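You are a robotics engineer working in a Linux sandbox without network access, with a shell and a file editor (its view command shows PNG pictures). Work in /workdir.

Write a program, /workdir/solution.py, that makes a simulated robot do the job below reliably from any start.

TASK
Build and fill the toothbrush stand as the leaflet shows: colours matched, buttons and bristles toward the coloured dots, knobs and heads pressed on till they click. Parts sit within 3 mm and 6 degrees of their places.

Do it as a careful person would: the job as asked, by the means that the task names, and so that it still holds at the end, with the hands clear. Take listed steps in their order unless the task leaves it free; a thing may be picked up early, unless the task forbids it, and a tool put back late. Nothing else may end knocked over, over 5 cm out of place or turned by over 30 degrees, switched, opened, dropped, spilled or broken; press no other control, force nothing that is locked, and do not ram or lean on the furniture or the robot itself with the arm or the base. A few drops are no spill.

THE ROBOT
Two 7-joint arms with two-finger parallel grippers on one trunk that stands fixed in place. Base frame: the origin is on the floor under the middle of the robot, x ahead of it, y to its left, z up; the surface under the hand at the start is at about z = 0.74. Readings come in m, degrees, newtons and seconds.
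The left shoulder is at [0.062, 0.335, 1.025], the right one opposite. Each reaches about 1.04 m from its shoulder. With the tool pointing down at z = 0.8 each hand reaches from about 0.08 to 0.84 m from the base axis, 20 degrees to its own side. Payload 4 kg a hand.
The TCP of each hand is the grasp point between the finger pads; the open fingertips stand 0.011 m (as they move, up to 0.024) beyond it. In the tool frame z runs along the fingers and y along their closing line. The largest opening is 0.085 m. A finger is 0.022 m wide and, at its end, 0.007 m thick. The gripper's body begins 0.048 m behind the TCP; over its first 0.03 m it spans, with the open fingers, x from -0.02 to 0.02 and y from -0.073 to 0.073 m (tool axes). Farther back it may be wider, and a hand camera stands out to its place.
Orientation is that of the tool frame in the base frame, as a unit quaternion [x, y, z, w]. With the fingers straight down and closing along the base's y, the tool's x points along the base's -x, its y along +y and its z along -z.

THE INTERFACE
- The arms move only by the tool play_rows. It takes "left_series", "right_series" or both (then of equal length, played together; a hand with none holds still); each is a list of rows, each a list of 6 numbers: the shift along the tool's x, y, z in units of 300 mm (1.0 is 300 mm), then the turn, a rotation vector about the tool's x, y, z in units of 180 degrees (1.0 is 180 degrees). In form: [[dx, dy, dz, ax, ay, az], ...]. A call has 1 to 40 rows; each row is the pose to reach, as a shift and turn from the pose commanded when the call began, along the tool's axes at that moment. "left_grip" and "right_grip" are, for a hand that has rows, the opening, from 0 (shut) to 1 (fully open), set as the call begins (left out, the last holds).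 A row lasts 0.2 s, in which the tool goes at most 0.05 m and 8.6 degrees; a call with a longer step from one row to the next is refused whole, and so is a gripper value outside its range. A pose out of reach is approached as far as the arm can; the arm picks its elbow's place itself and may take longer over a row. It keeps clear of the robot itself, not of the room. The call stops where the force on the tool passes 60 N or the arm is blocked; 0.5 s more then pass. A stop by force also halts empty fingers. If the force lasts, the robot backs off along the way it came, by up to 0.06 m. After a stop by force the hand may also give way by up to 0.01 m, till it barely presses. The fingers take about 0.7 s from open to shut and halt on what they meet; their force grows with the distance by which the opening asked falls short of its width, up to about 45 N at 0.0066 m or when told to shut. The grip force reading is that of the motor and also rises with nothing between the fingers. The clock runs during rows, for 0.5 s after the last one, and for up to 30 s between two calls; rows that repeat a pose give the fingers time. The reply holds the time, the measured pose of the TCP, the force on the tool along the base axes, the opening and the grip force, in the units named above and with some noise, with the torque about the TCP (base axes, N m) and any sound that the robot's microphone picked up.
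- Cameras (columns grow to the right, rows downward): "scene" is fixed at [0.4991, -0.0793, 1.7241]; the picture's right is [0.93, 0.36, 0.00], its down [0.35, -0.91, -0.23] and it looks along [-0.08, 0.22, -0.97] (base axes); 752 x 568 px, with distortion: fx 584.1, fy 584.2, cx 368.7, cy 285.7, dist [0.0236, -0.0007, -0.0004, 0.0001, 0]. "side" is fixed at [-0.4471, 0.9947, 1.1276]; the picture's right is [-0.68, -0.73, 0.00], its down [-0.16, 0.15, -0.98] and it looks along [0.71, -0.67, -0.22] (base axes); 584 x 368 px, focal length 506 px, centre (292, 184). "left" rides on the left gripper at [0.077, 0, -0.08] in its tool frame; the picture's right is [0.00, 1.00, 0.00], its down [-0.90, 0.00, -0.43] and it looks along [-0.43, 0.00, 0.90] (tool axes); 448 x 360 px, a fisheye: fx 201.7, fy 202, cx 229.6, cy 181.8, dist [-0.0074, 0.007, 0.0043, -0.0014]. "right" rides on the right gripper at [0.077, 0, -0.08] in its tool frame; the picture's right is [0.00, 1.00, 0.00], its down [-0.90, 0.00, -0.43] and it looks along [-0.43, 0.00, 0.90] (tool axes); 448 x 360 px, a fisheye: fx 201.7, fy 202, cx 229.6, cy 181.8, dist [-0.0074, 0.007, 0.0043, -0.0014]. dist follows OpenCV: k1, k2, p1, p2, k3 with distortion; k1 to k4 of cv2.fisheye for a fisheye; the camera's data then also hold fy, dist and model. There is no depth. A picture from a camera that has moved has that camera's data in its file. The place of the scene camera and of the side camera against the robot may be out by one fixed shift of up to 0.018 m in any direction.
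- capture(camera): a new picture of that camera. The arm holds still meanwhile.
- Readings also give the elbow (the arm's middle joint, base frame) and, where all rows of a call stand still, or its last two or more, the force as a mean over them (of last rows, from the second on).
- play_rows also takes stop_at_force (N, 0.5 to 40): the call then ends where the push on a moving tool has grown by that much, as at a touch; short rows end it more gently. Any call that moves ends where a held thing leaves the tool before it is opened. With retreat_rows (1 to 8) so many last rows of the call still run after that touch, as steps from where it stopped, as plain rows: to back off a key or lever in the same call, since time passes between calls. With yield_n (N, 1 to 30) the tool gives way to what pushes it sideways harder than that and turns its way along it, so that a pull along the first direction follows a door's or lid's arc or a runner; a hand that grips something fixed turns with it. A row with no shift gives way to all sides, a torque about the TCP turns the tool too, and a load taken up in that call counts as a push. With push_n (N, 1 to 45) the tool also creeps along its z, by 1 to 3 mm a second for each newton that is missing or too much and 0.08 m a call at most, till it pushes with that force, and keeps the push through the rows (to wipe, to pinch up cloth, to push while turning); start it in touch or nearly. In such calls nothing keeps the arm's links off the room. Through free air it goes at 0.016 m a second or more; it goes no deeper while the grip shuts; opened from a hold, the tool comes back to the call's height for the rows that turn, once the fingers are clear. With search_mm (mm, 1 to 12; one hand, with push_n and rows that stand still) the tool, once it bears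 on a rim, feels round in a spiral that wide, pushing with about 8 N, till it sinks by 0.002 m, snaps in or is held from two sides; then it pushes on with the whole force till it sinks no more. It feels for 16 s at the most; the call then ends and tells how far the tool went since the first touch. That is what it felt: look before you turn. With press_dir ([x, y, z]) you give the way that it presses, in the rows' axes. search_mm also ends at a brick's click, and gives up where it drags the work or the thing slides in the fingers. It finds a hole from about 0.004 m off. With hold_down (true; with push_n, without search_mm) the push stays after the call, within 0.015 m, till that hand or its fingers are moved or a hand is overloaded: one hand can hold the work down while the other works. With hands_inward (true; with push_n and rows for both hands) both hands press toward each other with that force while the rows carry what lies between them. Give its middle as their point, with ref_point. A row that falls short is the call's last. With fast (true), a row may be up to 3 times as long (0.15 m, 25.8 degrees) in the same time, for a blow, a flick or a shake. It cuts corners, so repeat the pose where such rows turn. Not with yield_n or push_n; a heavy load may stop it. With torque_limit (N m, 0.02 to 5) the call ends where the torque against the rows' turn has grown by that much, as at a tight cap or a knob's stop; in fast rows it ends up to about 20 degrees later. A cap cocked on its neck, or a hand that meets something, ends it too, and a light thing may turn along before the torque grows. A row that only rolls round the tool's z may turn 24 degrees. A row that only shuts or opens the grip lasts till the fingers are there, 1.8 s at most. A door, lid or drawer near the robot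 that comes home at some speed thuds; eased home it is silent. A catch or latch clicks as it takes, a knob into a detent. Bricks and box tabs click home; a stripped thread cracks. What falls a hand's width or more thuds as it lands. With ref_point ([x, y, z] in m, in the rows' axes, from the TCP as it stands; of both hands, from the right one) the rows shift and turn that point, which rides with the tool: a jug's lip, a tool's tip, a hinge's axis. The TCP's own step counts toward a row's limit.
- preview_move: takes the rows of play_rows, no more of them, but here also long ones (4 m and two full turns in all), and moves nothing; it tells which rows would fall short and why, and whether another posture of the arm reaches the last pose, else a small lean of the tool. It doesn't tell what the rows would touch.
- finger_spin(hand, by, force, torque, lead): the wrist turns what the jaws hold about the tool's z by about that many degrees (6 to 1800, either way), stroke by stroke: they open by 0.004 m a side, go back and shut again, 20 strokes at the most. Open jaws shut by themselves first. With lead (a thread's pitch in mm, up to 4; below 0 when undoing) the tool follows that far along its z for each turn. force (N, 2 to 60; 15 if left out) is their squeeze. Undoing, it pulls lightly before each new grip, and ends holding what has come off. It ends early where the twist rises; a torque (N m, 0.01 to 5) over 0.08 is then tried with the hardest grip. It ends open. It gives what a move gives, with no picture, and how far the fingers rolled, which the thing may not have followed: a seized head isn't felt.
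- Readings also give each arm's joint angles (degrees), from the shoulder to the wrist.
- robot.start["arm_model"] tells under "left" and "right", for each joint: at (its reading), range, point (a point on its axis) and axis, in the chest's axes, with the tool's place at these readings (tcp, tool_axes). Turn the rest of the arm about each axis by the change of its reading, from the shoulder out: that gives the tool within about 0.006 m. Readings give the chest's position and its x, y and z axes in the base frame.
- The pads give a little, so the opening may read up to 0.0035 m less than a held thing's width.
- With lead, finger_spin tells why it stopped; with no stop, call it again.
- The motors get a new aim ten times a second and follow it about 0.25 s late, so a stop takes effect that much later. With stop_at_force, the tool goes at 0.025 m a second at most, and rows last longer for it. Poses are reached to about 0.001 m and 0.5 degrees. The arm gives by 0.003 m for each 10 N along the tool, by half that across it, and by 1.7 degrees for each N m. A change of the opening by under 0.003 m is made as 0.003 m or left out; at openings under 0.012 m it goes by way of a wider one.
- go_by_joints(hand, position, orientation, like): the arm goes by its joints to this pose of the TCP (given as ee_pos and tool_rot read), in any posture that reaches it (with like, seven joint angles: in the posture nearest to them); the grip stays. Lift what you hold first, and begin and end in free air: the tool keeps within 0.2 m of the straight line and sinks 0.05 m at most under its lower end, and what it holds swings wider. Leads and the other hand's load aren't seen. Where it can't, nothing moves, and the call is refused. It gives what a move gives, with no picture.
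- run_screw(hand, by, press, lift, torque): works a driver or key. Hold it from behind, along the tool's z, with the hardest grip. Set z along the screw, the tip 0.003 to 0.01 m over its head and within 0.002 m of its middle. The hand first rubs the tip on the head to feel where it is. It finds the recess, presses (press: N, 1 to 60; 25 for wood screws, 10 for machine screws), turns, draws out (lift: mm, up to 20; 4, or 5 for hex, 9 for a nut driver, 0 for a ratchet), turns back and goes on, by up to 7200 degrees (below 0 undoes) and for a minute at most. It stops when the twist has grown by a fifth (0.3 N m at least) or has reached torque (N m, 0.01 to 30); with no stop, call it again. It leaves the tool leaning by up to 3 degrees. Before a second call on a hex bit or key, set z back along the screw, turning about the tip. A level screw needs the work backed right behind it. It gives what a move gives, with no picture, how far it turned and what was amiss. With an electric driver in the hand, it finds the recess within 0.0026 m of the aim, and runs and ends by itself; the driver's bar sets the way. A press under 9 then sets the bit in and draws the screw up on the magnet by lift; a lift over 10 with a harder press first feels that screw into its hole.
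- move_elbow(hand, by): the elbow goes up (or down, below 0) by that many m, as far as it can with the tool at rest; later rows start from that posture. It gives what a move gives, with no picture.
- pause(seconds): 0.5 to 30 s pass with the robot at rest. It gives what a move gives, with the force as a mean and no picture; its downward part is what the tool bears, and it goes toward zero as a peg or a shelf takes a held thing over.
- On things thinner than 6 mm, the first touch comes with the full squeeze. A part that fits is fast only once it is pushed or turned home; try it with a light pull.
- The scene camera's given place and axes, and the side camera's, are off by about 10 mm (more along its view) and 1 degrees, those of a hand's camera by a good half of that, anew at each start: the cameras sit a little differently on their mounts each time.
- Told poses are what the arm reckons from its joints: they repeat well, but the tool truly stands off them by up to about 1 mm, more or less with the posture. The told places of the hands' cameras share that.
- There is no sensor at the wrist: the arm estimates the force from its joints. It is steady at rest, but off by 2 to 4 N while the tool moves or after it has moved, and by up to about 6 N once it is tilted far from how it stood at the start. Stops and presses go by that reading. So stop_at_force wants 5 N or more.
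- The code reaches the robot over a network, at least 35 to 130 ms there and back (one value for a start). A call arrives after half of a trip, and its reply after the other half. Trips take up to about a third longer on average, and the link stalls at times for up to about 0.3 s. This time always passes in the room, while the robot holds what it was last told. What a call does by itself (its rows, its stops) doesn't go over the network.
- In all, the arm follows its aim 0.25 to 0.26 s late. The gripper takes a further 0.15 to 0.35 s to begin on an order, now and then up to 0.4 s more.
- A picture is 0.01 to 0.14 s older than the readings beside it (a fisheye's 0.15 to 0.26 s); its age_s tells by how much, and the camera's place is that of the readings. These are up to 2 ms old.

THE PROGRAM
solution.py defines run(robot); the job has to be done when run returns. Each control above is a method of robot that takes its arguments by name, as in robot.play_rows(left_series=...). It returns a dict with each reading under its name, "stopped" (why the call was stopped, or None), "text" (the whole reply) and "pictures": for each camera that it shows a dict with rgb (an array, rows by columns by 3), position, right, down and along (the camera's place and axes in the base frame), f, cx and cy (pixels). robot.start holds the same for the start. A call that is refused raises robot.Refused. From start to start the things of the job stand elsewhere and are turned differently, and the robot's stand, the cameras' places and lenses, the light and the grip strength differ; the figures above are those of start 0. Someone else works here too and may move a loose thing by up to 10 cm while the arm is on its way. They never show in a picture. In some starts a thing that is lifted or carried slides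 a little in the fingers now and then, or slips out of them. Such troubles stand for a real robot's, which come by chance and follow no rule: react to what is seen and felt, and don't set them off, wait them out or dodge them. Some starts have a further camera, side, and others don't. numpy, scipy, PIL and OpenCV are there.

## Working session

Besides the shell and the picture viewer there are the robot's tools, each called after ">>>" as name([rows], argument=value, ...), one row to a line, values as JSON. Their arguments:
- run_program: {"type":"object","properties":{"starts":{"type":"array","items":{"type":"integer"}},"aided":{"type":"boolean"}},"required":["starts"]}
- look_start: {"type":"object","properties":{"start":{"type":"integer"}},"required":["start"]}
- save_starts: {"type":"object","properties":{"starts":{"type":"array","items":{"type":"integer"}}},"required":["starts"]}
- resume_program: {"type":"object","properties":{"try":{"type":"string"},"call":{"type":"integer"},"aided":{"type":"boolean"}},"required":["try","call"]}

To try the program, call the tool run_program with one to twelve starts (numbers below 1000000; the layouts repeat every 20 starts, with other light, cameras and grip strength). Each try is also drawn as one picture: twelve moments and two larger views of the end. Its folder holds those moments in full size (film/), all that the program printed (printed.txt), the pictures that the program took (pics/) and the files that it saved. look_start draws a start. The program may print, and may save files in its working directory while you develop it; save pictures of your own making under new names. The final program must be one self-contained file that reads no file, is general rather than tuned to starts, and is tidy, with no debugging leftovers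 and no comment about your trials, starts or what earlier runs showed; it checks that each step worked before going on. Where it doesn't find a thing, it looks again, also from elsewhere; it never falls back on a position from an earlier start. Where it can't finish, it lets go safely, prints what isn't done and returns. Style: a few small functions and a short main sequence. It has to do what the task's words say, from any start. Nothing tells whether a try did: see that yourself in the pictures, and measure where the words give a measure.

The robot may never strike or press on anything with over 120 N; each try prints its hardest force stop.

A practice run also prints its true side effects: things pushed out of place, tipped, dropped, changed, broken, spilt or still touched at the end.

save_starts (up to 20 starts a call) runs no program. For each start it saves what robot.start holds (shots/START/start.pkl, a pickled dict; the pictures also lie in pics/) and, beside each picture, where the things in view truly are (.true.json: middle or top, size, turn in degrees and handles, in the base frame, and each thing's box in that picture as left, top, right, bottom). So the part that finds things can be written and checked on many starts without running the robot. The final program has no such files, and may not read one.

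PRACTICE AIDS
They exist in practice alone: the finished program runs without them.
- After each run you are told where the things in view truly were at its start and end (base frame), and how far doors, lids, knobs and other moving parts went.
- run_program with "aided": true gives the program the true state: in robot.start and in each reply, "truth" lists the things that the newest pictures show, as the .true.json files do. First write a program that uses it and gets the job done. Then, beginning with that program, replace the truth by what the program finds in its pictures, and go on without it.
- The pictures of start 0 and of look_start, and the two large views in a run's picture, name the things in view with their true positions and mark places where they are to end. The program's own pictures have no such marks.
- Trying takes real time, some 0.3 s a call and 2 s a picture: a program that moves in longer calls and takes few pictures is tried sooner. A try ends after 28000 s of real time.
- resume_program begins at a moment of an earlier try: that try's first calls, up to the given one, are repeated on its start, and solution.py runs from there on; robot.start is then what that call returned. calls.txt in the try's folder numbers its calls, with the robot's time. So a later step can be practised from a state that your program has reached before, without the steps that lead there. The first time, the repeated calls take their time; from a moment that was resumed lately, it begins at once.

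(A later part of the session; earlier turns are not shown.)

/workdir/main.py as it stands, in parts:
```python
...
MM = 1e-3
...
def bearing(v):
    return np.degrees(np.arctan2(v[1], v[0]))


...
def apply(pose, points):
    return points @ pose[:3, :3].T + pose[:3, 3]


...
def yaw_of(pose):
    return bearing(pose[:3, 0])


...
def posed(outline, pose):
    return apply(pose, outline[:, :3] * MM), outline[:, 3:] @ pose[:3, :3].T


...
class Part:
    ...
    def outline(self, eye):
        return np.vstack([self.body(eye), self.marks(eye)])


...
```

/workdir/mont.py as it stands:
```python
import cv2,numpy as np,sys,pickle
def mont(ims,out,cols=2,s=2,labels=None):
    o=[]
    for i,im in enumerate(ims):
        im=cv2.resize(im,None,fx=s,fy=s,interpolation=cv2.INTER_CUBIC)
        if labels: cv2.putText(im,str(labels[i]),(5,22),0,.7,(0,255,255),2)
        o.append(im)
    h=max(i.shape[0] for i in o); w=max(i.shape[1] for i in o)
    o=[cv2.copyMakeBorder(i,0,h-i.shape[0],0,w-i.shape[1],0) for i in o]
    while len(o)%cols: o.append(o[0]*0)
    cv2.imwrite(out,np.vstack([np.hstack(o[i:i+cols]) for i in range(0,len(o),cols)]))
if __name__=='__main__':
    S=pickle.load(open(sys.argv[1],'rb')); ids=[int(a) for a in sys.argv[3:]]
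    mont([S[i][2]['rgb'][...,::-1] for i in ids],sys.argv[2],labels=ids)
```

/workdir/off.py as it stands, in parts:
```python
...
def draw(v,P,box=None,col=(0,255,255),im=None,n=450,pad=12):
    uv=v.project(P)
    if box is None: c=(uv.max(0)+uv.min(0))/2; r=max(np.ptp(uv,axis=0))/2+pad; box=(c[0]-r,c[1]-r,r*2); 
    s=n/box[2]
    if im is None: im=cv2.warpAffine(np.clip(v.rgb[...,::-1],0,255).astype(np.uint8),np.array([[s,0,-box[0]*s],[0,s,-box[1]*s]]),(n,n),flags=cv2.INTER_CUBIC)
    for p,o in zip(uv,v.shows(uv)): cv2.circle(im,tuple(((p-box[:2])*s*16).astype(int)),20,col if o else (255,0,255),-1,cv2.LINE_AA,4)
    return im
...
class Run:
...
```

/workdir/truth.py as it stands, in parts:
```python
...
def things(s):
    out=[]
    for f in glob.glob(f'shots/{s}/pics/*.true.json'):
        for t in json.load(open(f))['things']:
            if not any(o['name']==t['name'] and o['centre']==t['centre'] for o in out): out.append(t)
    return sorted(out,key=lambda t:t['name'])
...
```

```bash
cd /workdir && cat src/f_bench.py src/g_job.py
```

```text
# ------------------------------------------------------------------ the bench

# Places to look from: the first on the table, the others from the base and toward the arm's own side.
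FIRST_LOOKS = ((0.45, 0.05), (0.4, 0.22), (0.56, 0.22))
CLOSE_LOOKS = ((0.01, 0, 0.96, 0, -5), (0.05, -0.06, 0.875, 0, -10), (0.04, 0.06, 0.875, 15, 0),
               (0.03, 0.05, 0.875, 70, 0), (-0.01, 0.03, 0.875, 130, 0), (0.02, 0, 0.875, 10, -25), (0, 0, 1.06, 0, -10))
WIDE_LOOKS = ((0.1, 0.1, 1.08, 0, -10), (-0.05, 0.2, 1.08, 0, 0), (-0.05, 0.38, 1.08, 0, 0), (0.11, 0.35, 1.08, 0, -5))
OTHER_LOOKS = ((-0.1, 0.03, 1.06, 90, 0), (-0.08, 0.3, 1.06, 120, 0), (0.1, 0.48, 1.06, 90, 0), (0.12, 0.2, 1.08, 70, 0))
SEARCH_ORDER = ("handle", "head", "rail", "post", "cup", "beaker", "timer", "tube", "knob")

Plan = namedtuple("Plan", "cost arm grip turn")


def grip_on(kind, yaw, lean):
    """The hand's pose in a part's frame."""
    return hand_pose([0, 0, kind.pinch * MM, yaw, lean, 0]) @ upright([0, 0, -kind.depth * MM])


def opening_for(kind):
    return (kind.width + (12 if kind.rack else 18)) * MM


class Bench:
    """What is known of the things on the table, and the arms that work there."""

    def __init__(self, robot):
        self.arms = [Arm(robot, side) for side in ("left", "right")]
        self.parts = [Part(name, colour) for name in KINDS for colour in
                      (COLOURS if name in ("cup", "handle", "head") else [None] * (2 if name in ("post", "knob") else 1))]
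        self.active = self.base = self.stations = None
        self.leaflet, self.racks = [], []

    def named(self, name):
        return [part for part in self.parts if part.name == name]

    def call(self, arm):
        """Make room for this arm."""
        if self.active not in (None, arm):
            self.active.park()
        self.active = arm

    def tops(self, but=None, racks=True):
        """Points on all that stands on the table."""
        parts = [part.bulk() for part in self.parts if part is not but and part.pose is not None]
        return np.vstack([apply(self.base, grid([0, 0, 0], (66, 148), 10) * MM), *self.leaflet, *parts, *self.racks * racks])

    def tour(self, arm, looks):
        self.call(arm)
        arm.rise(HIGH)
        arm.grip(0.085)
        x, y, _ = spot_of(self.base)
        return [arm.look_from(x + dx, y + arm.sign * dy, *rest) for dx, dy, *rest in looks]

    def find_base(self, arm):
        """Find the base by its dots; returns its rough pose."""
        self.call(arm)
        arm.rise(HIGH)
        for x, y in FIRST_LOOKS:
            dots = find_dots(arm.look_from(x, arm.sign * y, 1.08, 0, -5), [x, arm.sign * y], (0.25, 0.35), 0.003)
            if dots is not None:
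                base, self.stations = base_from_dots(dots)
                return base
        raise Trouble("the base is not found")

    def follow_base(self, view, held=(), guess=None):
        """Measure anew where the stand is; returns whether the picture shows it there."""
        placed = [part for part in self.parts if part.placed]
        marks = BASE_MARKS[view.shows(view.project(posed(BASE_MARKS, self.base)[0]), [*held, *(p.bulk() for p in placed)]) > 0]
        for rail in (part for part in placed if part.name == "rail"):
            points, tangents = posed(rail.body(None), inv(self.base) @ rail.pose)
            marks = np.vstack([marks, np.hstack([points / MM, tangents])])
        base, support = fit_pose([view], lambda eye: marks, self.base if guess is None else guess,
                                 (1.5, 1.5, 0.1, 0.02, 0.02, 0.3), reaches=(4, 2, 1.5))
        if support > 0.45:
            for part in placed:
                part.pose = base @ inv(self.base) @ part.pose
            self.base = base
        return support > 0.45

    def find(self, part, views, middle, half, step=0.004):
        """Look for a part on the free table round a spot; returns whether it is seen."""
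        spots = grid([*middle[:2], self.base[2, 3] - BASE_HEIGHT + part.kind.rest * MM], half, step)
        room = cKDTree(self.tops(part, racks=False)[:, :2]).query(spots[:, :2])[0]
        pose = locate(views, part, spots[room > np.clip(0.7 * part.kind.steps[0][0], 8, 14) * MM], part.pose)
        if pose is not None:
            part.pose = pose
        return pose is not None

    def find_all(self, parts, views):
        for part in sorted(parts, key=lambda part: SEARCH_ORDER.index(part.name)):
            self.find(part, views, spot_of(self.base) + [0.06, 0, 0], (0.3, 0.62))

    def seek(self, part):
        """Look over the table again for a part whose place is not known."""
        for looks in (WIDE_LOOKS, OTHER_LOOKS):
            for arm in sorted(self.arms, key=lambda arm: arm is not self.active):
                self.find_all([part], self.tour(arm, looks))
                if part.pose is not None:
                    return
        raise Trouble("it is not found")

    def survey(self):
        """Find the base, the leaflet and the parts, and give each part its site."""
        for arm in self.arms:
            arm.park()
        views = []
        for arm in self.arms:
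            self.base = self.find_base(arm)
            arm.mount, self.base = calibrate(self.tour(arm, CLOSE_LOOKS), self.base, self.stations)
            views += self.tour(arm, WIDE_LOOKS)
        leaflet = find_leaflet(views, self.base)
        if leaflet is not None:
            sheet = [on_leaflet(share, y) for share in np.linspace(0, 1, 21) for y in range(-210, 211, 12)]
            self.leaflet = [apply(leaflet, np.array(sheet) * MM)]
        self.find_all(self.parts, views)
        found = [part for part in self.parts if part.pose is not None]
        self.racks = [posed(ring(28, part.kind.rack - part.kind.rest), part.pose)[0] for part in found if part.kind.rack]
        for part in self.parts:
            part.site = (BACK_X, self.stations.get(part.colour, 0))
            if part.name in FRONT_POCKETS:
                part.site = (FRONT_X, FRONT_POCKETS[part.name][0])
        for name in ("post", "knob"):
            pair = sorted(self.named(name), key=lambda part: 0 if part.pose is None else -part.pose[1, 3])
            for part, y in zip(pair, POST_SITES):
                part.site = (BACK_X, y)

    def goal(self, part):
        return self.base @ upright(np.array([*part.site, part.kind.seat]) * MM)

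    def strains(self, part, pose, hang):
        """For each arm, lean and yaw, how awkward it is to hold the part at that pose."""
        tops = self.tops(part)
        height = headroom(spot_of(pose)[None], tops, hang)[0]
        floor = pose[2, 3] + 0.012 if pose[2, 3] > TABLE + 0.006 else TABLE
        away = norm(tops[:, :2] - pose[:2, 3], axis=1)
        near = tops[(away > 0.008) & (away < 0.17)]
        columns = np.vstack([near - drop * UP for drop in np.arange(0, 0.25, 0.012)])
        columns = columns[columns[:, 2] > max(floor, pose[2, 3] + (part.kind.pinch - 40) * MM)]
        return {(arm, lean, yaw): arm.strain(pose @ grip_on(part.kind, yaw, lean), opening_for(part.kind), columns, height)
                for arm in self.arms for lean in (0, -12, 12, -24, 24) for yaw in part.kind.grips}

    def plan(self, part):
        """The easiest way for one hand to take the part and put it in its place."""
        kind = part.kind
        hang = (kind.pinch + kind.depth) * MM
        picks, puts = self.strains(part, part.pose, hang), self.strains(part, self.goal(part), hang)
        plans = [(cost + puts[arm, lean, end] + abs(lean) / 25 + 0.2 * (arm is not self.active) + abs(wrap(end - yaw)) / 900,
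                  arm, yaw, lean, end)
                 for (arm, lean, yaw), cost in picks.items() for end in kind.grips if (end - yaw) % kind.period == 0]
        cost, arm, yaw, lean, end = min(plans, key=lambda plan: plan[0])
        if cost == np.inf:
            raise Trouble("no hand can take it to its place")
        return Plan(cost, arm, grip_on(kind, yaw, lean), upright(yaw=end - yaw))


# ------------------------------------------------------------------ the job

PECKS = np.vstack([np.zeros((2, 3)), ring(1, 0, count=6)[:, :3], ring(2, 0, count=8)[:, :3]])


def hover(bench, arm, hand):
    """Stand safely above a pose and take a picture."""
    tops = bench.tops()
    arm.travel(raised(hand, headroom(spot_of(hand)[None], tops, 0.03)[0] - hand[2, 3]), tops)
    return arm.look()


def relocate(bench, part, view):
    """Find the part anew: where it was, then nearby; it is forgotten where the picture shows it in neither."""
    if not (bench.find(part, [view], spot_of(part.pose), 0.008, 0.002) or bench.find(part, [view], spot_of(part.pose), 0.14)):
        part.pose = None


def approach(bench, part):
    """Bring a hand over the part, until a picture from there confirms where it is; returns the plan."""
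    for _ in range(8):
        if part.pose is None:
            bench.seek(part)
        plan, before = bench.plan(part), part.pose
        bench.call(plan.arm)
        plan.arm.grip(opening_for(part.kind))
        relocate(bench, part, hover(bench, plan.arm, part.pose @ plan.grip))
        if part.pose is not None:
            plan, change = bench.plan(part), inv(before) @ part.pose
            if plan.arm is bench.active and norm(spot_of(change)) < 0.012 and abs(wrap(yaw_of(change), part.kind.period)) < 15:
                return plan
    raise Trouble("it is not where the pictures showed it")


def take(bench, part, plan):
    """Grip the part; returns its pose in the hand's frame."""
    arm, hand = plan.arm, part.pose @ plan.grip
    arm.go(arm.aim_for(raised(hand, arm.aim[2] - hand[2, 3])))
    if arm.feel(hand) > 0.003 and arm.feel(hand) > 0.003:
        raise Trouble("something is in the fingers' way")
    arm.grip(0.0335 if part.name == "tube" else 0)
    if abs(arm.reading("width") - part.kind.width * MM) > (0.0062 if part.name == "tube" else 0.003):
        raise Trouble("the fingers missed it")
    hold = inv(arm.pose()) @ part.pose
    hold[1, 3] = 0
    return hold


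def carry(bench, part, arm, hand):
    """Bring the held part to a little above a pose of the hand."""
    kind = part.kind
    arm.travel(raised(hand, (kind.lead + 28) * MM), bench.tops(part), (kind.pinch + kind.depth) * MM,
               max(0.1, (kind.steps[0][0] + 15) * MM))


def seen_in_hand(view, part, hold):
    """The part's pose in the hand's frame, as the picture shows it; it may have slid between the pads."""
    def merit(slide):
        pose = nudged(view.hand @ hold, slide, pivot)
        return agreement(view, part.outline(apply(inv(pose), view.eye) / MM), pose)

    pivot = view.hand @ upright([0, 0, part.kind.depth * MM])
    spread = (2, 0.5, 1, 0.2, 1, 4 if part.name in ("handle", "head") else 0.2)
    slides = [np.array([x * MM, 0, z * MM, 0, tilt, 0]) for x in range(-8, 9, 2) for z in range(-6, 13, 2) for tilt in range(-12, 13, 4)]
    fits = [fit_pose([view], part.outline, nudged(view.hand @ hold, slide, pivot), spread, pivot)
            for slide in [np.zeros(6), *sorted(slides, key=merit)[-3:]]]
    pose, support = max(fits, key=lambda fit: fit[1] + 0.2 * (fit is fits[0]))
    return inv(view.hand) @ pose if support > 0.4 else hold


def seen_goal(bench, part, view):
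    """The part's place; that of a head is on the shaft as the picture shows it."""
    goal = bench.goal(part)
    if part.name == "head":
        handle = next(other for other in bench.named("handle") if other.colour == part.colour)
        pose, support = fit_pose([view], handle.body, handle.pose, (0.3, 0.3, 0.1, 1, 1, 0.1))
        goal[:2, 3] = apply(pose if support > 0.4 else handle.pose, 0.15 * UP)[:2]
    return goal


def insert(arm, part, hand):
    """Lower the held part; where it is caught, lift it and try a little aside. Returns whether it went in."""
    gap = (part.kind.lead + 3) * MM
    for offset in PECKS:
        aside = upright(offset * MM) @ hand
        arm.go(arm.aim_for(raised(aside, gap + 0.004)))
        arm.feel(raised(aside, -0.004), 0.0025)
        if part.loose:
            arm.press(20)
        gap = arm.pose()[2, 3] - hand[2, 3]
        if gap < part.kind.slack * MM or arm.clicked:
            return True
    return False


def put(bench, part, plan, hold):
    """Carry the part to its place and put it in."""
    arm = plan.arm
    for _ in range(3):
        carry(bench, part, arm, bench.goal(part) @ plan.turn @ inv(hold))
        view = arm.look()
        hold = seen_in_hand(view, part, hold)
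        if not bench.follow_base(view, [part.bulk(view.hand @ hold)]):
            bench.follow_base(arm.look(), guess=bench.find_base(arm))
            continue
        goal = seen_goal(bench, part, view) @ plan.turn
        if insert(arm, part, goal @ inv(hold)):
            part.pose = goal
            return
    raise Trouble("it does not go in")


def click(arm, part):
    """Press a part home from above with the shut fingertips."""
    hand = hand_pose(arm.aim)
    arm.grip(opening_for(part.kind))
    arm.go(arm.aim_for(raised(hand, 0.045 - part.kind.depth * MM)))
    arm.grip(0)
    arm.feel(hand, 0.0025)
    arm.press(55)


def inspect(bench, part, arm):
    """Let go of the part and measure how it stands."""
    arm.grip(opening_for(part.kind))
    view = hover(bench, arm, hand_pose(arm.aim))
    bench.follow_base(view, [part.bulk()])
    spread = (0.5, 0.5, 0.1, 1, 1, 4) if part.name == "handle" else (2, 2, 0.1, 0.05, 0.05, 4 if part.kind.period > 15 else 0.01)
    part.pose, support = fit_pose([view], part.outline, part.pose, spread)
    if support < 0.4:
        raise Trouble("it is not seen in its place")


def sits(bench, part):
    """Whether the part is where the leaflet has it."""
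    off = inv(bench.goal(part)) @ part.pose
    turn = abs(wrap(yaw_of(off), part.kind.period)) * (part.kind.period > 15)
    return not part.loose and norm(spot_of(off)[:2]) < 0.003 and abs(off[2, 3]) < 0.004 and turn < 5


def move(bench, part, plan):
    """Take the part and put it in its place; where that fails, it is set back."""
    arm = plan.arm
    hold, source = take(bench, part, plan), arm.pose()
    arm.clicked = False
    try:
        put(bench, part, plan, hold)
    except Trouble:
        if arm.holds():
            carry(bench, part, arm, source)
            arm.feel(raised(source, -0.004))
        raise
    if part.loose and not arm.clicked:
        click(arm, part)
    part.loose &= not arm.clicked
    inspect(bench, part, arm)


def install(bench, part):
    """Bring a part to its place, starting afresh where a step fails."""
    for _ in range(4):
        try:
            plan = approach(bench, part)
            if not sits(bench, part):
                move(bench, part, plan)
            if sits(bench, part):
                part.placed = True
                return
            print(f"{part}: it does not sit right")
        except Trouble as trouble:
            print(f"{part}: {trouble}")
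            bench.active.grip(opening_for(part.kind))
    raise Trouble(f"{part} is not in its place")


def run(robot):
    bench = Bench(robot)
    try:
        bench.survey()
        for part in bench.parts:
            install(bench, part)
    except (Trouble, robot.Refused) as trouble:
        print(f"Stopped: {trouble}")
    bench.active.park()
```

```bash
cd /workdir && cat dev.py off.py wrap.py ed.py build.py lg t20.py truth.py; ls; ls runs
```

```text
"""Development wrapper: logs calls, fits and pictures of main.py"""
import sys,pickle,time,traceback,numpy as np
import main as M
np.set_printoptions(suppress=True,precision=1,linewidth=220)
LOG=[];VIEWS=[];EV=[];STATE={'clock':0,'n':0,'truth':None}
def log(*a): LOG.append('%4d %4.0f '%(STATE['n'],STATE['clock'])+' '.join(str(x) for x in a))
def ps(p):
    if p is None: return 'None'
    t=M.Rotation.from_matrix(p[:3,:3]).as_euler('ZYX',degrees=True); return f'{p[:3,3]*1e3}{t}'
def vid(v): return getattr(v,'id',-1)
class Proxy:
    def __init__(s,r): s._r=r; s.start=r.start; s.Refused=r.Refused
    def __getattr__(s,n):
        f=getattr(s._r,n)
        def g(**k):
            try: r=f(**k)
            except s.Refused as e: log('REFUSED',n,e); raise
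            STATE['n']+=1; STATE['clock']=r.get('clock',STATE['clock'])
            if n=='capture': STATE['pic']=dict(r['pictures'][k['camera']]); STATE['truth']=r.get('truth')
            else:
                h='left' if 'left_series' in k or k.get('hand')=='left' else 'right' if 'right_series' in k or k.get('hand')=='right' else None
                ex=[x[:110] for x in r['text'].split('\n') if not x.startswith(('left_','right_','chest','clock')) and 'joints allow' not in x]
                ex=[x.replace('the force on the tool changed by as much as was asked','TOUCH').split('; the comm')[0] for x in ex]
                if h: log('   ',h[0],n[:4],{a:(round(b,3) if np.isscalar(b) else '') for a,b in k.items() if not a.endswith('series') and a not in('hand','position','orientation','like')} or '',np.array(r[h+'_ee_pos'])*1e3,'F',np.array(r[h+'_wrist_force']),'w%.1f g%.0f'%(r[h+'_width']*1e3,r[h+'_grasp_force']),'q347',np.array(r[h+'_joint angles'])[[2,3,6]].round(),ex or '')
                elif ex: log('    pause',ex)
            return r
        return g
def hook(owner,name,after,before=None):
    if not hasattr(owner,name): return
    f=getattr(owner,name)
    def g(*a,**k):
        if before: before(*a,**k)
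        try: r=f(*a,**k)
        except M.Trouble as e:
            if not getattr(e,'seen',0): e.seen=1; log('TROUBLE in',name,e); NOTES.append('%s@%d:%s'%(STATE.get('part'),STATE['n'],e))
            raise
        if after: after(r,*a,**k)
        return r
    setattr(owner,name,g)
NOTES=[]
def onlook(v,arm): v.id=len(VIEWS); VIEWS.append((arm.side,STATE['pic'],arm.gains,v.hand,arm.reading('width'),STATE['truth'])); log('  view',v.id,arm.side)
def onfit(r,views,outline,guess,spread,pivot=None,**k):
    fr=sys._getframe(2)
    if fr.f_code.co_name=='seen_in_hand' and fr.f_locals.get('slide') is not None and fr.f_locals['slide'].any(): return
    nm=str(getattr(outline,'__self__','marks'))+'.'+outline.__name__
    piv=guess if pivot is None else pivot; d=M.inv(piv)@r[0]@M.inv(guess)@piv
    EV.append((nm,[vid(v) for v in views],guess,r[0],r[1],sys._getframe(2).f_code.co_name))
    log('  fit',sys._getframe(2).f_code.co_name,nm,[vid(v) for v in views],'sup %.2f'%r[1],'d',d[:3,3]*1e3,M.Rotation.from_matrix(d[:3,:3]).as_rotvec(degrees=True),'->',r[0][:3,3]*1e3,'%.1f'%M.yaw_of(r[0]))
def onplan(r,b,part,*a,**k): log('  plan',part,'%.1f'%r.cost,r.arm.side,'grip',r.arm.aim_for(part.pose@r.grip)[3:5].round(),'turn %.0f'%M.yaw_of(r.turn))
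def oninstall(b,part,*a): STATE['part']=str(part); log('=====',part,ps(part.pose))
def onbench(r,b,*a): STATE['bench']=b
hook(M.Arm,'look',onlook); hook(M,'fit_pose',onfit); hook(M.Bench,'plan',onplan); hook(M,'install',None,oninstall); hook(M.Bench,'__init__',onbench)
hook(M,'calibrate',lambda r,*a:log('calib',r[0][:3]*1e3,r[0][3:],ps(r[1])))
def oninsert(r,*a):
    k=(STATE['n']-STATE['n0'])//2
    if STATE['feels']>1: NOTES.append('%s@%d:%dpecks'%(STATE.get('part'),STATE['n'],STATE['feels']))
hook(M,'insert',oninsert,lambda *a:STATE.update(n0=STATE['n'],feels=0))
hook(M.Arm,'feel',lambda r,*a:(STATE.update(feels=STATE.get('feels',0)+1),log('  gap %.1f'%(r*1e3))))
BASES={}
hook(M,'calibrate',lambda r,*a:BASES.update({('left','right')[len(BASES)%2]:r[1]}))
def onhand(r,view,part,hold):
    d=r@M.inv(hold); piv=M.upright([0,0,part.kind.depth*1e-3]); d=M.inv(piv)@d@piv; a=M.Rotation.from_matrix(d[:3,:3]).as_rotvec(degrees=True)
    log('  inhand',d[:3,3]*1e3,a); EV.append((str(part)+'.outline',[vid(view)],view.hand@hold,view.hand@r,1,'inhand'))
    if M.norm(d[:3,3])>.003 or M.norm(a[:2])>3: NOTES.append('%s@%d:slid'%(part,STATE['n']))
hook(M,'seen_in_hand',onhand)
for n in ('approach','take','put','click','inspect','move','relocate','seen_in_hand','hover'): hook(M,n,None)
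def run(robot):
    t=time.process_time()
    try: M.run(Proxy(robot))
    except Exception: log(traceback.format_exc()); print(traceback.format_exc()[-600:])
    open('log.txt','w').write('\n'.join(LOG)+'\n')
    b=STATE['bench']
    pickle.dump(dict(views=VIEWS,ev=EV,mounts={a.side:a.mount for a in b.arms},bases=BASES,parts=[(p.name,p.colour,p.pose,p.placed) for p in b.parts]),open('dev.pkl','wb'))
    print('cpu %.0f clock %.0f placed %d'%(time.process_time()-t,STATE['clock'],sum(p.placed for p in b.parts)),'; '.join(NOTES)[:900])
import build,importlib,pickle,time,numpy as np,cv2
from main import *
import main
from truth import things
from mont import mont
np.set_printoptions(suppress=True,precision=2,linewidth=200)
def mk(shot,mount=np.zeros(6),gains=None):
    h,r,pic,tag=shot
    return View(pic,mount,white_balance(pic) if gains is None else gains,rigid(r[h+'_ee_pos'],Rotation.from_quat(r[h+'_tool_rot'])),r[h+'_width'])
def load(run): return pickle.load(open(f'runs/{run}/shots.pkl','rb'))
def truebase(s): return np.array([t for t in things(s%20) if t['name']=='red toothbrush handle'][0]['centre'][:2])-[.5,.355]+[.418,.15]
def draw(v,P,box=None,col=(0,255,255),im=None,n=450,pad=12):
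    uv=v.project(P)
    if box is None: c=(uv.max(0)+uv.min(0))/2; r=max(np.ptp(uv,axis=0))/2+pad; box=(c[0]-r,c[1]-r,r*2); 
    s=n/box[2]
    if im is None: im=cv2.warpAffine(np.clip(v.rgb[...,::-1],0,255).astype(np.uint8),np.array([[s,0,-box[0]*s],[0,s,-box[1]*s]]),(n,n),flags=cv2.INTER_CUBIC)
    for p,o in zip(uv,v.shows(uv)): cv2.circle(im,tuple(((p-box[:2])*s*16).astype(int)),20,col if o else (255,0,255),-1,cv2.LINE_AA,4)
    return im
def drawpart(v,part,pose,**k): return draw(v,posed(part.outline(apply(inv(pose),v.eye)/MM),pose)[0],**k)
class Run:
    def __init__(s,name):
        s.d=pickle.load(open(f'runs/{name}/dev.pkl','rb')); s.ev=s.d['ev']; s.c={}
    def v(s,i):
        if i not in s.c:
            side,pic,g,hand,op,tr=s.d['views'][i]; s.c[i]=View(pic,s.d['mounts'][side],g,hand,op); s.c[i].truth=tr; s.c[i].id=i
        return s.c[i]
    def raw(s,i): return np.clip(s.v(i).rgb[...,::-1],0,255).astype(np.uint8)
    def fit(s,i,nm=''):
        return [e for e in s.ev if i in e[1] and nm in e[0]][-1]
def partof(nm):
    w=nm.split('.')[0].split(); return Part(w[-1],w[0] if len(w)>1 else None)
if __name__=='__main__':
    import sys
    r=Run(sys.argv[1]); ims=[]; lab=[]
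    for a in sys.argv[2:]:
        if a.endswith('r'): ims.append(r.raw(int(a[:-1])))
        else:
            i=int(a); e=[e for e in r.ev if i in e[1] and not e[0].startswith('marks')][-1]; ims.append(drawpart(r.v(i),partof(e[0]),e[3],n=360))
        lab.append(a)
    mont(ims,'v/a.png',cols=min(4,len(ims)),s=1,labels=lab)
import sys; sys.path.insert(0,'/workdir')
from dev import run
def sub(f,a,b):
    f='src/'+f; s=open(f).read(); assert s.count(a)==1,(f,a,s.count(a)); open(f,'w').write(s.replace(a,b))
def between(f,a,b,new):
    f='src/'+f; s=open(f).read(); i=s.index(a); j=s.index(b,i) if b else len(s); open(f,'w').write(s[:i]+new+s[j:])
import glob
open('main.py','w').write(''.join(open(f).read() for f in sorted(glob.glob('src/*.py'))).rstrip('\n')+'\n')
#!/bin/bash
# lg RUN FROM TO [all]
awk -v a=$2 -v b=$3 '$1>=a && $1<=b' runs/$1/log.txt | if [ -z "$4" ]; then grep -v '^ *[0-9]* *[0-9]*     [lr] play  ' | grep -v 'fit locate'; else cat; fi | sed 's/  */ /g' | cut -c1-210
from off import *
import sys
C=pickle.load(open('calib.pkl','rb'))
class R: pass
def bench_for(name):
    s=int(name.split('start')[1]); r=R(); r.start=pickle.load(open(f'shots/{s%20}/start.pkl','rb')); b=Bench(r)
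    if name.startswith('014'):
        S=load(name); V=[mk(S[i],C[s,S[i][0]][0],C[s,S[i][0]][2]) for i in (2,3,4,11,12,13)]; B={k:C[s,k][1] for k in ('left','right')}
    else:
        u=Run(name); V=[u.v(i) for i in (8,9,10,11,20,21,22,23)]; B=u.d['bases']
    for a in b.arms: a.park=lambda:None
    def fb(arm): b.stations=dict(zip(['purple','red','green','blue'],STATIONS)); main.calibrate=lambda *a:(None,B[arm.side]); return B[arm.side]
    b.find_base=fb; b.tour=lambda arm,l:V[:len(V)//2] if arm.sign>0 else V[len(V)//2:]
    b.V=V
    return s,b
if __name__=='__main__':
  for name in sys.argv[2:]:
    s,b=bench_for(name)
    t=time.time(); b.survey(); print(name,'%.1fs'%(time.time()-t),'leaflet',b.leaflet[0][17]*1e3 if b.leaflet else None)
    T=things(s%20); out=[]
    for p in b.parts:
        nm={'tube':'toothpaste'}.get(p.name,p.name); tr=[x for x in T if x['name'].endswith(nm) and (p.colour is None or x['name'].startswith(p.colour))]
        if p.pose is None: out.append(f'{p} MISSING'); continue
        o=f'{str(p)[:1]}{p.name[:3]}'
        if tr:
            x=min(tr,key=lambda x:norm(x['centre'][:2]-p.pose[:2,3])); o+=' %.0f'%(norm(x['centre'][:2]-p.pose[:2,3])*1e3)
            if p.kind.period>15: o+='/%.0f'%wrap(yaw_of(p.pose)-x['yaw']-90,p.kind.period)
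        else: o+=' y%.0f'%wrap(yaw_of(p.pose))
        out.append(o)
    print('  ',', '.join(out)); out=[]; t=time.time()
    if sys.argv[1]!='p': continue
    for p in b.parts:
        if p.pose is None: continue
        try:
            pl=b.plan(p); b.active=pl.arm; a=pl.arm.aim_for(p.pose@pl.grip); p.pose=b.goal(p)@pl.turn; e=pl.arm.aim_for(p.pose@pl.grip)
            out.append('%s%s %.1f%s%.0f>%.0f/%.0f'%(str(p)[0],p.name[:3],pl.cost,pl.arm.side[0],a[3],e[3],a[4]))
        except Trouble: out.append(f'{p} NOPLAN'); p.pose=b.goal(p)
    print('  ','%.0fs'%(time.time()-t),', '.join(out))
import json,glob,pickle,numpy as np
def things(s):
    out=[]
    for f in glob.glob(f'shots/{s}/pics/*.true.json'):
        for t in json.load(open(f))['things']:
            if not any(o['name']==t['name'] and o['centre']==t['centre'] for o in out): out.append(t)
    return sorted(out,key=lambda t:t['name'])
if __name__=='__main__':
    import collections
    D=collections.defaultdict(list)
    for s in range(20):
        d=pickle.load(open(f'shots/{s}/start.pkl','rb'))
        print(s,d['left_ee_pos'],d['left_tool_rot'],d['right_ee_pos'],d['right_tool_rot'],d['chest position'],d['chest axes'][0],list(d['pictures']),d['pictures']['scene']['position'],d['pictures']['scene']['f'],d['pictures']['left']['f'],d['pictures']['right']['f'])
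        for t in things(s): D[t['name']].append((s,t))
    for n,l in D.items():
        c=np.array([t['centre'] for s,t in l])
        print(n,len(l),c.min(0),c.max(0),set(tuple(t['size']) for s,t in l),set(tuple(t['foot_top_z']) for s,t in l))
        print('   yaw',[int(t['yaw']) for s,t in l])
__pycache__
build.py
calib.pkl
dev.py
devlib.py
ed.py
geo.py
kin.py
lg
main.py
mech.py
mont.py
mount0l.npy
mount0r.npy
o1
o2
off.py
pics
runs
shots
solution.py
src
start0
t1.py
t10.py
t11.py
t12.py
t13.py
t14.py
t15.py
t16.py
t17.py
t18.py
t1l.py
t2.py
t20.py
t21.py
t22.py
t3.py
t4.py
t5.py
t6.py
t7.py
t8.py
t9.py
truth.py
v
wrap.py
002_start8
003_start0
004_start0
005_start0
006_start0
007_start0
008_start0
009_start0
010_start0
011_start0
012_start0
013_start0
014_start0
014_start1
014_start2
014_start3
014_start4
014_start5
014_start6
014_start7
014_start8
014_start9
015_start0
015_start2
016_start0
016_start2
017_start2
018_start0
018_start3
019_start3
020_start1
020_start4
020_start5
020_start6
020_start7
020_start8
```

```bash
cd /workdir && python - <<'E'
from truth import *
for n in ('red toothbrush handle','green toothbrush handle','toothpaste'):
    print(n,[[int(t['yaw']) for t in things(s) if t['name']==n] for s in range(20)])
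print(set(t['name'] for t in things(0)))
E
grep -n "=====\|TROUBLE" runs/020_start4/log.txt | tail -12; ./lg 020_start4 262 300 | head -60
```

```text
red toothbrush handle [[-60], [-60], [-60], [-60], [-60], [-60], [-60], [-60], [-60], [-60], [-60], [-60], [-60], [-60], [-60], [-60], [-60], [-60], [-60], [-60]]
green toothbrush handle [[-115], [-115], [-115], [-115], [-115], [-115], [-115], [-115], [-115], [-115], [-115], [-115], [-115], [-115], [-115], [-115], [-115], [-115], [-115], [-115]]
toothpaste [[], [], [], [], [], [], [], [], [], [], [], [], [], [], [], [], [], [], [], []]
{'red toothbrush handle', 'brush rail', 'green drip cup', 'blue toothbrush handle', 'mint toothpaste', 'square post', 'post knob', 'purple toothbrush handle', 'rinsing beaker', 'sand timer', 'green toothbrush handle', 'blue drip cup', 'purple drip cup', 'red drip cup'}
213: 144  206 ===== purple cup [325.7 280.3 740.4][0. 0. 0.]
242: 162  236 ===== post [ 403.2 -208.3  744.4][ 0.7 -0.  -0. ]
277: 183  288 ===== post [ 403.6 -270.3  744.4][ 0.3 -0.  -0. ]
310: 200  314 ===== rail [273.7 -74.7 740.3][-6.4  0.   0. ]
340: 217  340 ===== knob [ 578.5 -351.9  740.4][ 0. -0. -0.]
383: 248  383 ===== knob [ 538.6 -138.1  740.4][ 0. -0. -0.]
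425: 278  425 ===== red handle [499.8 204.9 744.2][25.1 -0.  -0. ]
532: 312  470 TROUBLE in approach it is not where the pictures showed it
640: 345  502 TROUBLE in approach it is not where the pictures showed it
744: 378  535 TROUBLE in approach it is not where the pictures showed it
850: 411  566 TROUBLE in approach it is not where the pictures showed it
852: 412  568 TROUBLE in install red handle is not in its place
 262 408 r play {'stop_at_force': 40} [455.5 125.7 873.1] F [ 0. -0.5 9.5] w26.0 g41 q347 [ -2. 65. -84.] 
 263 409 r play {'stop_at_force': 40} [455.5 125.7 873. ] F [ 0.3 -1.2 16.4] w26.0 g40 q347 [ -2. 65. -84.] 
 264 410 r play {'stop_at_force': 40} [455.6 125.2 872.9] F [ 0.5 0.4 20.9] w26.0 g41 q347 [ -2. 65. -84.] 
 265 411 r play {'stop_at_force': 40} [455.5 126.1 873.3] F [-2.5 -1.6 -0.2] w26.0 g41 q347 [ -2. 65. -84.] 
 266 412 r play {'right_grip': 0.518} [455.5 126. 872.5] F [-1.7 -0.6 -0.8] w43.6 g0 q347 [ -2. 65. -84.] 
 268 414 r play {'right_grip': 0.0} [455.4 126.2 900.2] F [-0.8 -1.9 -1.2] w0.0 g33 q347 [ -2. 63. -85.] 
 269 416 r play {'stop_at_force': 7} [456.1 126.5 886.8] F [-1.1 -1.7 0.7] w0.0 g33 q347 [ -2. 64. -84.] ['stopped in row 8 (right hand): TOUCH']
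 269 416 gap 13.9
 270 417 r play {'stop_at_force': 40} [456.2 125.7 886.5] F [-0.2 0. 10.7] w0.0 g30 q347 [ -2. 64. -84.] 
 271 418 r play {'stop_at_force': 40} [456.1 125.4 885.8] F [ 1.4 -0.1 15.4] w0.0 g30 q347 [ -2. 64. -84.] 
 272 419 r play {'stop_at_force': 40} [456.1 125. 885.5] F [ 2.1 0.7 20.7] w0.0 g32 q347 [ -2. 64. -84.] 
 273 420 r play {'stop_at_force': 40} [455.8 125.3 885.1] F [ 2. 0.1 26.1] w0.0 g31 q347 [ -2. 65. -84.] ['heard: snap']
 274 421 r play {'stop_at_force': 40} [455.6 126. 885.5] F [-1. 0.3 3.1] w0.0 g30 q347 [ -2. 64. -84.] 
 275 422 r play {'right_grip': 0.518} [455.8 126.2 884.4] F [-1. -0.3 -0.4] w44.0 g0 q347 [ -2. 64. -84.] 
 278 425 view 50 right
 278 425 fit follow_base marks.<lambda> [50] sup 0.83 d [-0. 0.3 -0.1] [-0. 0. 0.1] -> [416.1 0.6 757.8] -0.0
 278 425 fit inspect knob.outline [50] sup 0.70 d [ 0.8 -0.3 0. ] [ 0. -0. -0.] -> [452.4 127.3 839.9] -75.1
 278 425 ===== red handle [499.8 204.9 744.2][25.1 -0. -0. ]
 278 425 plan red handle 3.4 left grip [65. 0.] turn 0
 280 438 r go_b [ 380.4 -400.6 1099.9] F [-1.9 0.3 -1. ] w44.0 g0 q347 [ -0. 95. 123.] 
 281 439 l play {'left_grip': 0.447} [ 380.3 400.1 1099.8] F [-0.6 -0.8 -0.1] w38.5 g0 q347 [ 0. 95. 123.] 
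 284 442 view 51 left
 284 442 plan red handle 4.3 left grip [ 36. -12.] turn 0
 284 442 plan red handle 4.3 left grip [ 36. -12.] turn 0
 285 443 l play {'left_grip': 0.447} [500. 204.7 947.9] F [-1.3 -1.3 -0.1] w38.5 g0 q347 [-10. 93. 94.] 
 288 446 view 52 left
 288 446 plan red handle 3.2 left grip [71. 0.] turn 0
 288 446 plan red handle 3.2 left grip [71. 0.] turn 0
 289 447 l play {'left_grip': 0.447} [497.4 202. 947.3] F [ 0.9 -1.9 0.6] w38.5 g0 q347 [-13. 100. 108.] 
 292 450 view 53 left
 292 450 plan red handle 3.3 left grip [48. -0.] turn 0
 292 450 plan red handle 3.3 left grip [48. -0.] turn 0
 293 452 l play {'left_grip': 0.447} [499.7 204.2 947.3] F [1.1 0.2 0.7] w38.5 g0 q347 [-9. 92. 89.] 
 296 454 view 54 left
 296 454 plan red handle 3.2 left grip [70. -0.] turn 0
 296 454 plan red handle 3.2 left grip [70. -0.] turn 0
 297 456 l play {'left_grip': 0.447} [499.6 203.8 947.7] F [-0.6 -0.6 -0.1] w38.5 g0 q347 [-13. 92. 110.] 
 300 458 view 55 left
 300 458 plan red handle 3.6 left grip [42. 0.] turn 0
 300 458 plan red handle 3.6 left grip [42. 0.] turn 0
```

```bash
cd /workdir && cat > t23.py <<'E'
from off import *
r=Run('020_start4'); ims=[];lab=[]
p=Part('handle','red')
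for i in (51,52,53,54,55,56):
    v=r.v(i); e=[e for e in r.ev if i in e[1] and 'handle.outline' in e[0]][-1]
    P=posed(p.outline(apply(inv(e[3]),v.eye)/MM),e[3])[0]; P=P[P[:,2]>.83]
    ims.append(draw(v,P,n=360)); lab.append(f'{i} {yaw_of(e[3]):.0f} eye {bearing(v.eye-e[3][:3,3]):.0f}')
mont(ims,'v/a.png',cols=3,s=1,labels=lab)
E
python t23.py
```

```text
(no output)
```

View /workdir/v/a.png

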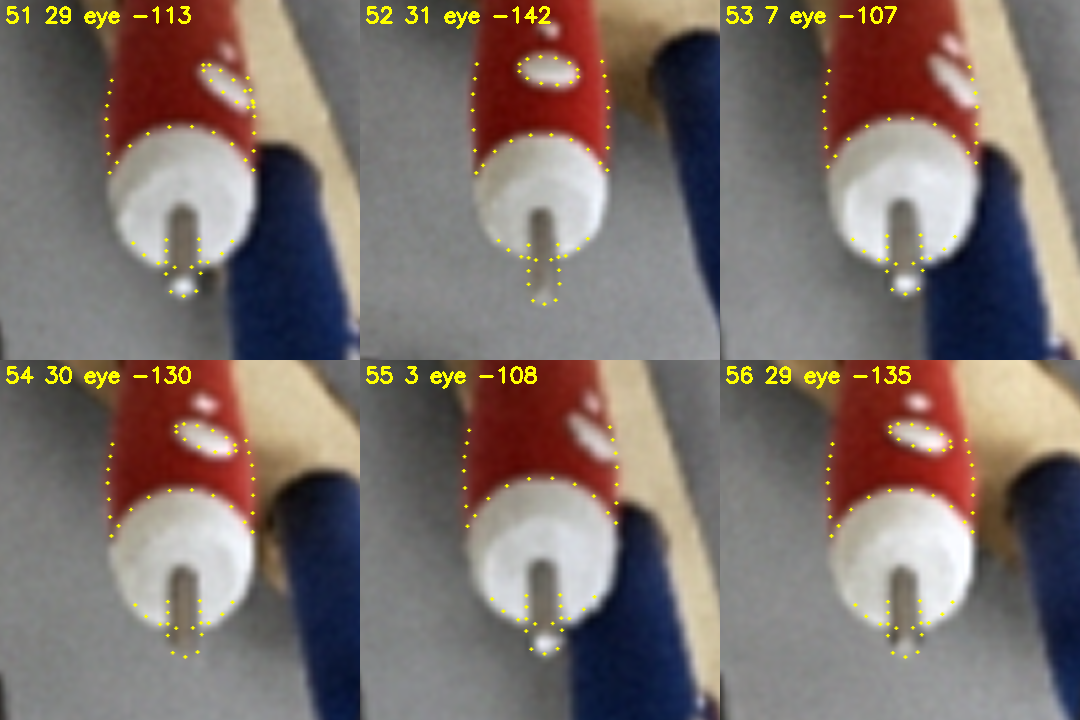

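```bash
cd /workdir && tail -22 runs/020_start1/log.txt | sed 's/  */ /g' | cut -c1-330; grep -h "reach" runs/02*/log.txt runs/019*/log.txt | sed 's/  */ /g' | cut -c1-250 | head; tail -3 runs/020_start1/calls.txt | cut -c1-600
```

```text
 464 778 r play {'right_grip': 0.859} [ 501.2 -127.2 1013. ] F [-1.1 -0.2 -0.9] w72.7 g0 q347 [-40. 80. 140.] 
 465 781 r play [ 548. -76.3 1008.4] F [ 0.6 -1.3 -0.5] w72.7 g0 q347 [-14. 61. 45.] 
 466 785 r play [ 599.7 -23.2 1005.5] F [-1.7 0.2 0. ] w72.7 g0 q347 [ 4. 32. -53.] 
 467 788 r play [643.7 24.2 952.1] F [-1.1 -0.9 1.7] w72.7 g0 q347 [ 20. 50. -139.] 
 469 790 view 78 right
 469 790 fit locate beaker.body [78] sup 0.95 d [ 0.1 -1.3 0. ] [ 0. -0. -0.] -> [644.4 26.1 739.8] -0.0
 469 790 fit locate beaker.body [78] sup 0.95 d [-0.1 0.5 0. ] [ 0. -0. 0.] -> [644.2 25.9 740.4] 0.0
 469 790 plan beaker 3.2 right grip [-300. -12.] turn -60
 470 791 r play [643.2 24.8 952.2] F [-1.3 -0.8 1.5] w72.7 g0 q347 [ 20. 50. -139.] 
 471 794 r play {'stop_at_force': 7} [643.5 24.5 881.9] F [-1.9 0.3 0.9] w72.7 g0 q347 [ 18. 58. -136.] 
 472 798 r play {'stop_at_force': 7} [643.6 25.1 817.2] F [ 0.2 -0.5 -0.4] w72.7 g0 q347 [ 17. 62. -134.] 
 472 798 gap -0.4
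 473 800 r play {'right_grip': 0.0} [643.6 24.8 818. ] F [ 0.1 -0.6 -0.6] w54.5 g50 q347 [ 17. 62. -134.] 
 474 806 r play [ 592.4 28.2 1058.4] F [-1.4 -0.2 -1.5] w54.5 g50 q347 [-36. 2. -80.] ['right hand out of reach, approached as far as the arm can: row 16 (row 16: joint 4, 6 at its end (1 is at the ']
 475 807 r play [ 591.5 30.8 1056.8] F [ 0.3 0. -1.1] w54.5 g50 q347 [-38. 2. -77.] ['right hand out of reach, approached as far as the arm can: row 1 (row 1: joint 4, 6 at its end (1 is at the sh']
 476 808 r play [ 591.6 30.5 1056.3] F [-0.2 -0.4 -1.3] w54.5 g50 q347 [-37. 1. -75.] ['right hand out of reach, approached as far as the arm can: row 1 (row 1: joint 4, 6 at its end (1 is at the sh']
 476 808 TROUBLE in put the right hand did not arrive: out of reach
 477 809 r play [ 590.2 30.8 1064. ] F [-0.7 -0.6 -1.1] w54.5 g51 q347 [-38. 3. -76.] ['right hand out of reach, approached as far as the arm can: row 1 (row 1: joint 4, 6 at its end (1 is at the sh']
 478 814 r play [ 528.3 -26.6 1061.4] F [-1.4 -1.3 0.2] w54.5 g51 q347 [ 54. 76. -175.] 
 478 814 REFUSED play_rows row 1 steps farther than a row can; nothing moved
 479 815 r play [ 528.5 -27. 1061.1] F [-1.5 -1.4 0.2] w54.5 g50 q347 [ 54. 76. -175.] 
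 480 831 r go_b [ 380. -399.6 1099.7] F [ 0.6 -0.8 -0.7] w54.5 g51 q347 [ 10. 95. 123.] 
 474 806 r play [ 592.4 28.2 1058.4] F [-1.4 -0.2 -1.5] w54.5 g50 q347 [-36. 2. -80.] ['right hand out of reach, approached as far as the arm can: row 16 (row 16: joint 4, 6 at its end (1 is at the ']
 475 807 r play [ 591.5 30.8 1056.8] F [ 0.3 0. -1.1] w54.5 g50 q347 [-38. 2. -77.] ['right hand out of reach, approached as far as the arm can: row 1 (row 1: joint 4, 6 at its end (1 is at the sh']
 476 808 r play [ 591.6 30.5 1056.3] F [-0.2 -0.4 -1.3] w54.5 g50 q347 [-37. 1. -75.] ['right hand out of reach, approached as far as the arm can: row 1 (row 1: joint 4, 6 at its end (1 is at the sh']
 476 808 TROUBLE in put the right hand did not arrive: out of reach
 477 809 r play [ 590.2 30.8 1064. ] F [-0.7 -0.6 -1.1] w54.5 g51 q347 [-38. 3. -76.] ['right hand out of reach, approached as far as the arm can: row 1 (row 1: joint 4, 6 at its end (1 is at the sh']
478 813.9 s play_rows
479 814.9 s play_rows
480 830.6 s go_by_joints
```

```bash
cd /workdir && python - <<'E'
from truth import *
for n in ('mint toothpaste','sand timer','rinsing beaker','brush rail','red toothbrush handle'):
    print(n)
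    print('  ',' '.join('%d:(%.0f,%.0f|%d)'%(s,t['centre'][0]*1e3,t['centre'][1]*1e3,t['yaw']) for s in range(20) for t in things(s) if t['name']==n))
E
```

```text
mint toothpaste
   0:(564,40|-20) 1:(433,-381|-49) 2:(581,-93|-81) 3:(594,-308|125) 4:(393,-356|-32) 5:(601,-426|-60) 6:(260,-440|-45) 7:(423,-238|39) 8:(310,-176|-106) 9:(709,-302|-109) 10:(636,-233|-39) 11:(345,-242|-82) 12:(609,-209|93) 13:(463,-343|-3) 14:(639,-217|-169) 15:(720,-430|124) 16:(348,-437|-26) 17:(362,-252|105) 18:(580,-136|173) 19:(561,-10|165)
sand timer
   0:(289,-158|139) 1:(640,-150|-82) 2:(458,-263|136) 3:(642,-198|-15) 4:(261,-308|-116) 5:(338,-361|-82) 6:(284,-260|-96) 7:(427,-162|62) 8:(493,-415|-7) 9:(597,-96|-60) 10:(491,-466|11) 11:(639,-449|82) 12:(376,-184|-2) 13:(485,-397|-173) 14:(286,-320|-162) 15:(518,-393|61) 16:(571,-232|-150) 17:(684,-98|-109) 18:(399,-265|60) 19:(559,52|40)
rinsing beaker
   0:(289,356|15) 1:(645,26|64) 2:(581,296|55) 3:(246,249|-166) 4:(698,284|-103) 5:(366,372|-70) 6:(346,346|-77) 7:(407,466|-144) 8:(277,177|154) 9:(603,450|37) 10:(303,383|-4) 11:(656,324|149) 12:(467,338|48) 13:(560,533|51) 14:(419,387|99) 15:(366,147|-108) 16:(302,396|41) 17:(689,274|-54) 18:(607,603|-58) 19:(539,620|128)
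brush rail
   0:(301,118|-85) 1:(317,-118|-78) 2:(261,49|-79) 3:(287,44|-89) 4:(275,-75|84) 5:(292,-9|-84) 6:(261,69|-97) 7:(352,88|-85) 8:(234,-106|94) 9:(334,55|-95) 10:(314,93|-92) 11:(344,-28|-93) 12:(284,-40|95) 13:(243,7|-85) 14:(292,39|99) 15:(365,-103|-87) 16:(250,52|-92) 17:(331,-64|-88) 18:(246,223|-84) 19:(271,109|-82)
red toothbrush handle
   0:(500,355|-60) 1:(550,155|-60) 2:(500,255|-60) 3:(500,255|-60) 4:(500,205|-60) 5:(500,155|-60) 6:(500,205|-60) 7:(600,305|-60) 8:(500,205|-60) 9:(550,205|-60) 10:(550,205|-60) 11:(550,205|-60) 12:(550,205|-60) 13:(500,255|-60) 14:(550,205|-60) 15:(600,155|-60) 16:(500,205|-60) 17:(600,155|-60) 18:(500,355|-60) 19:(500,355|-60)
```

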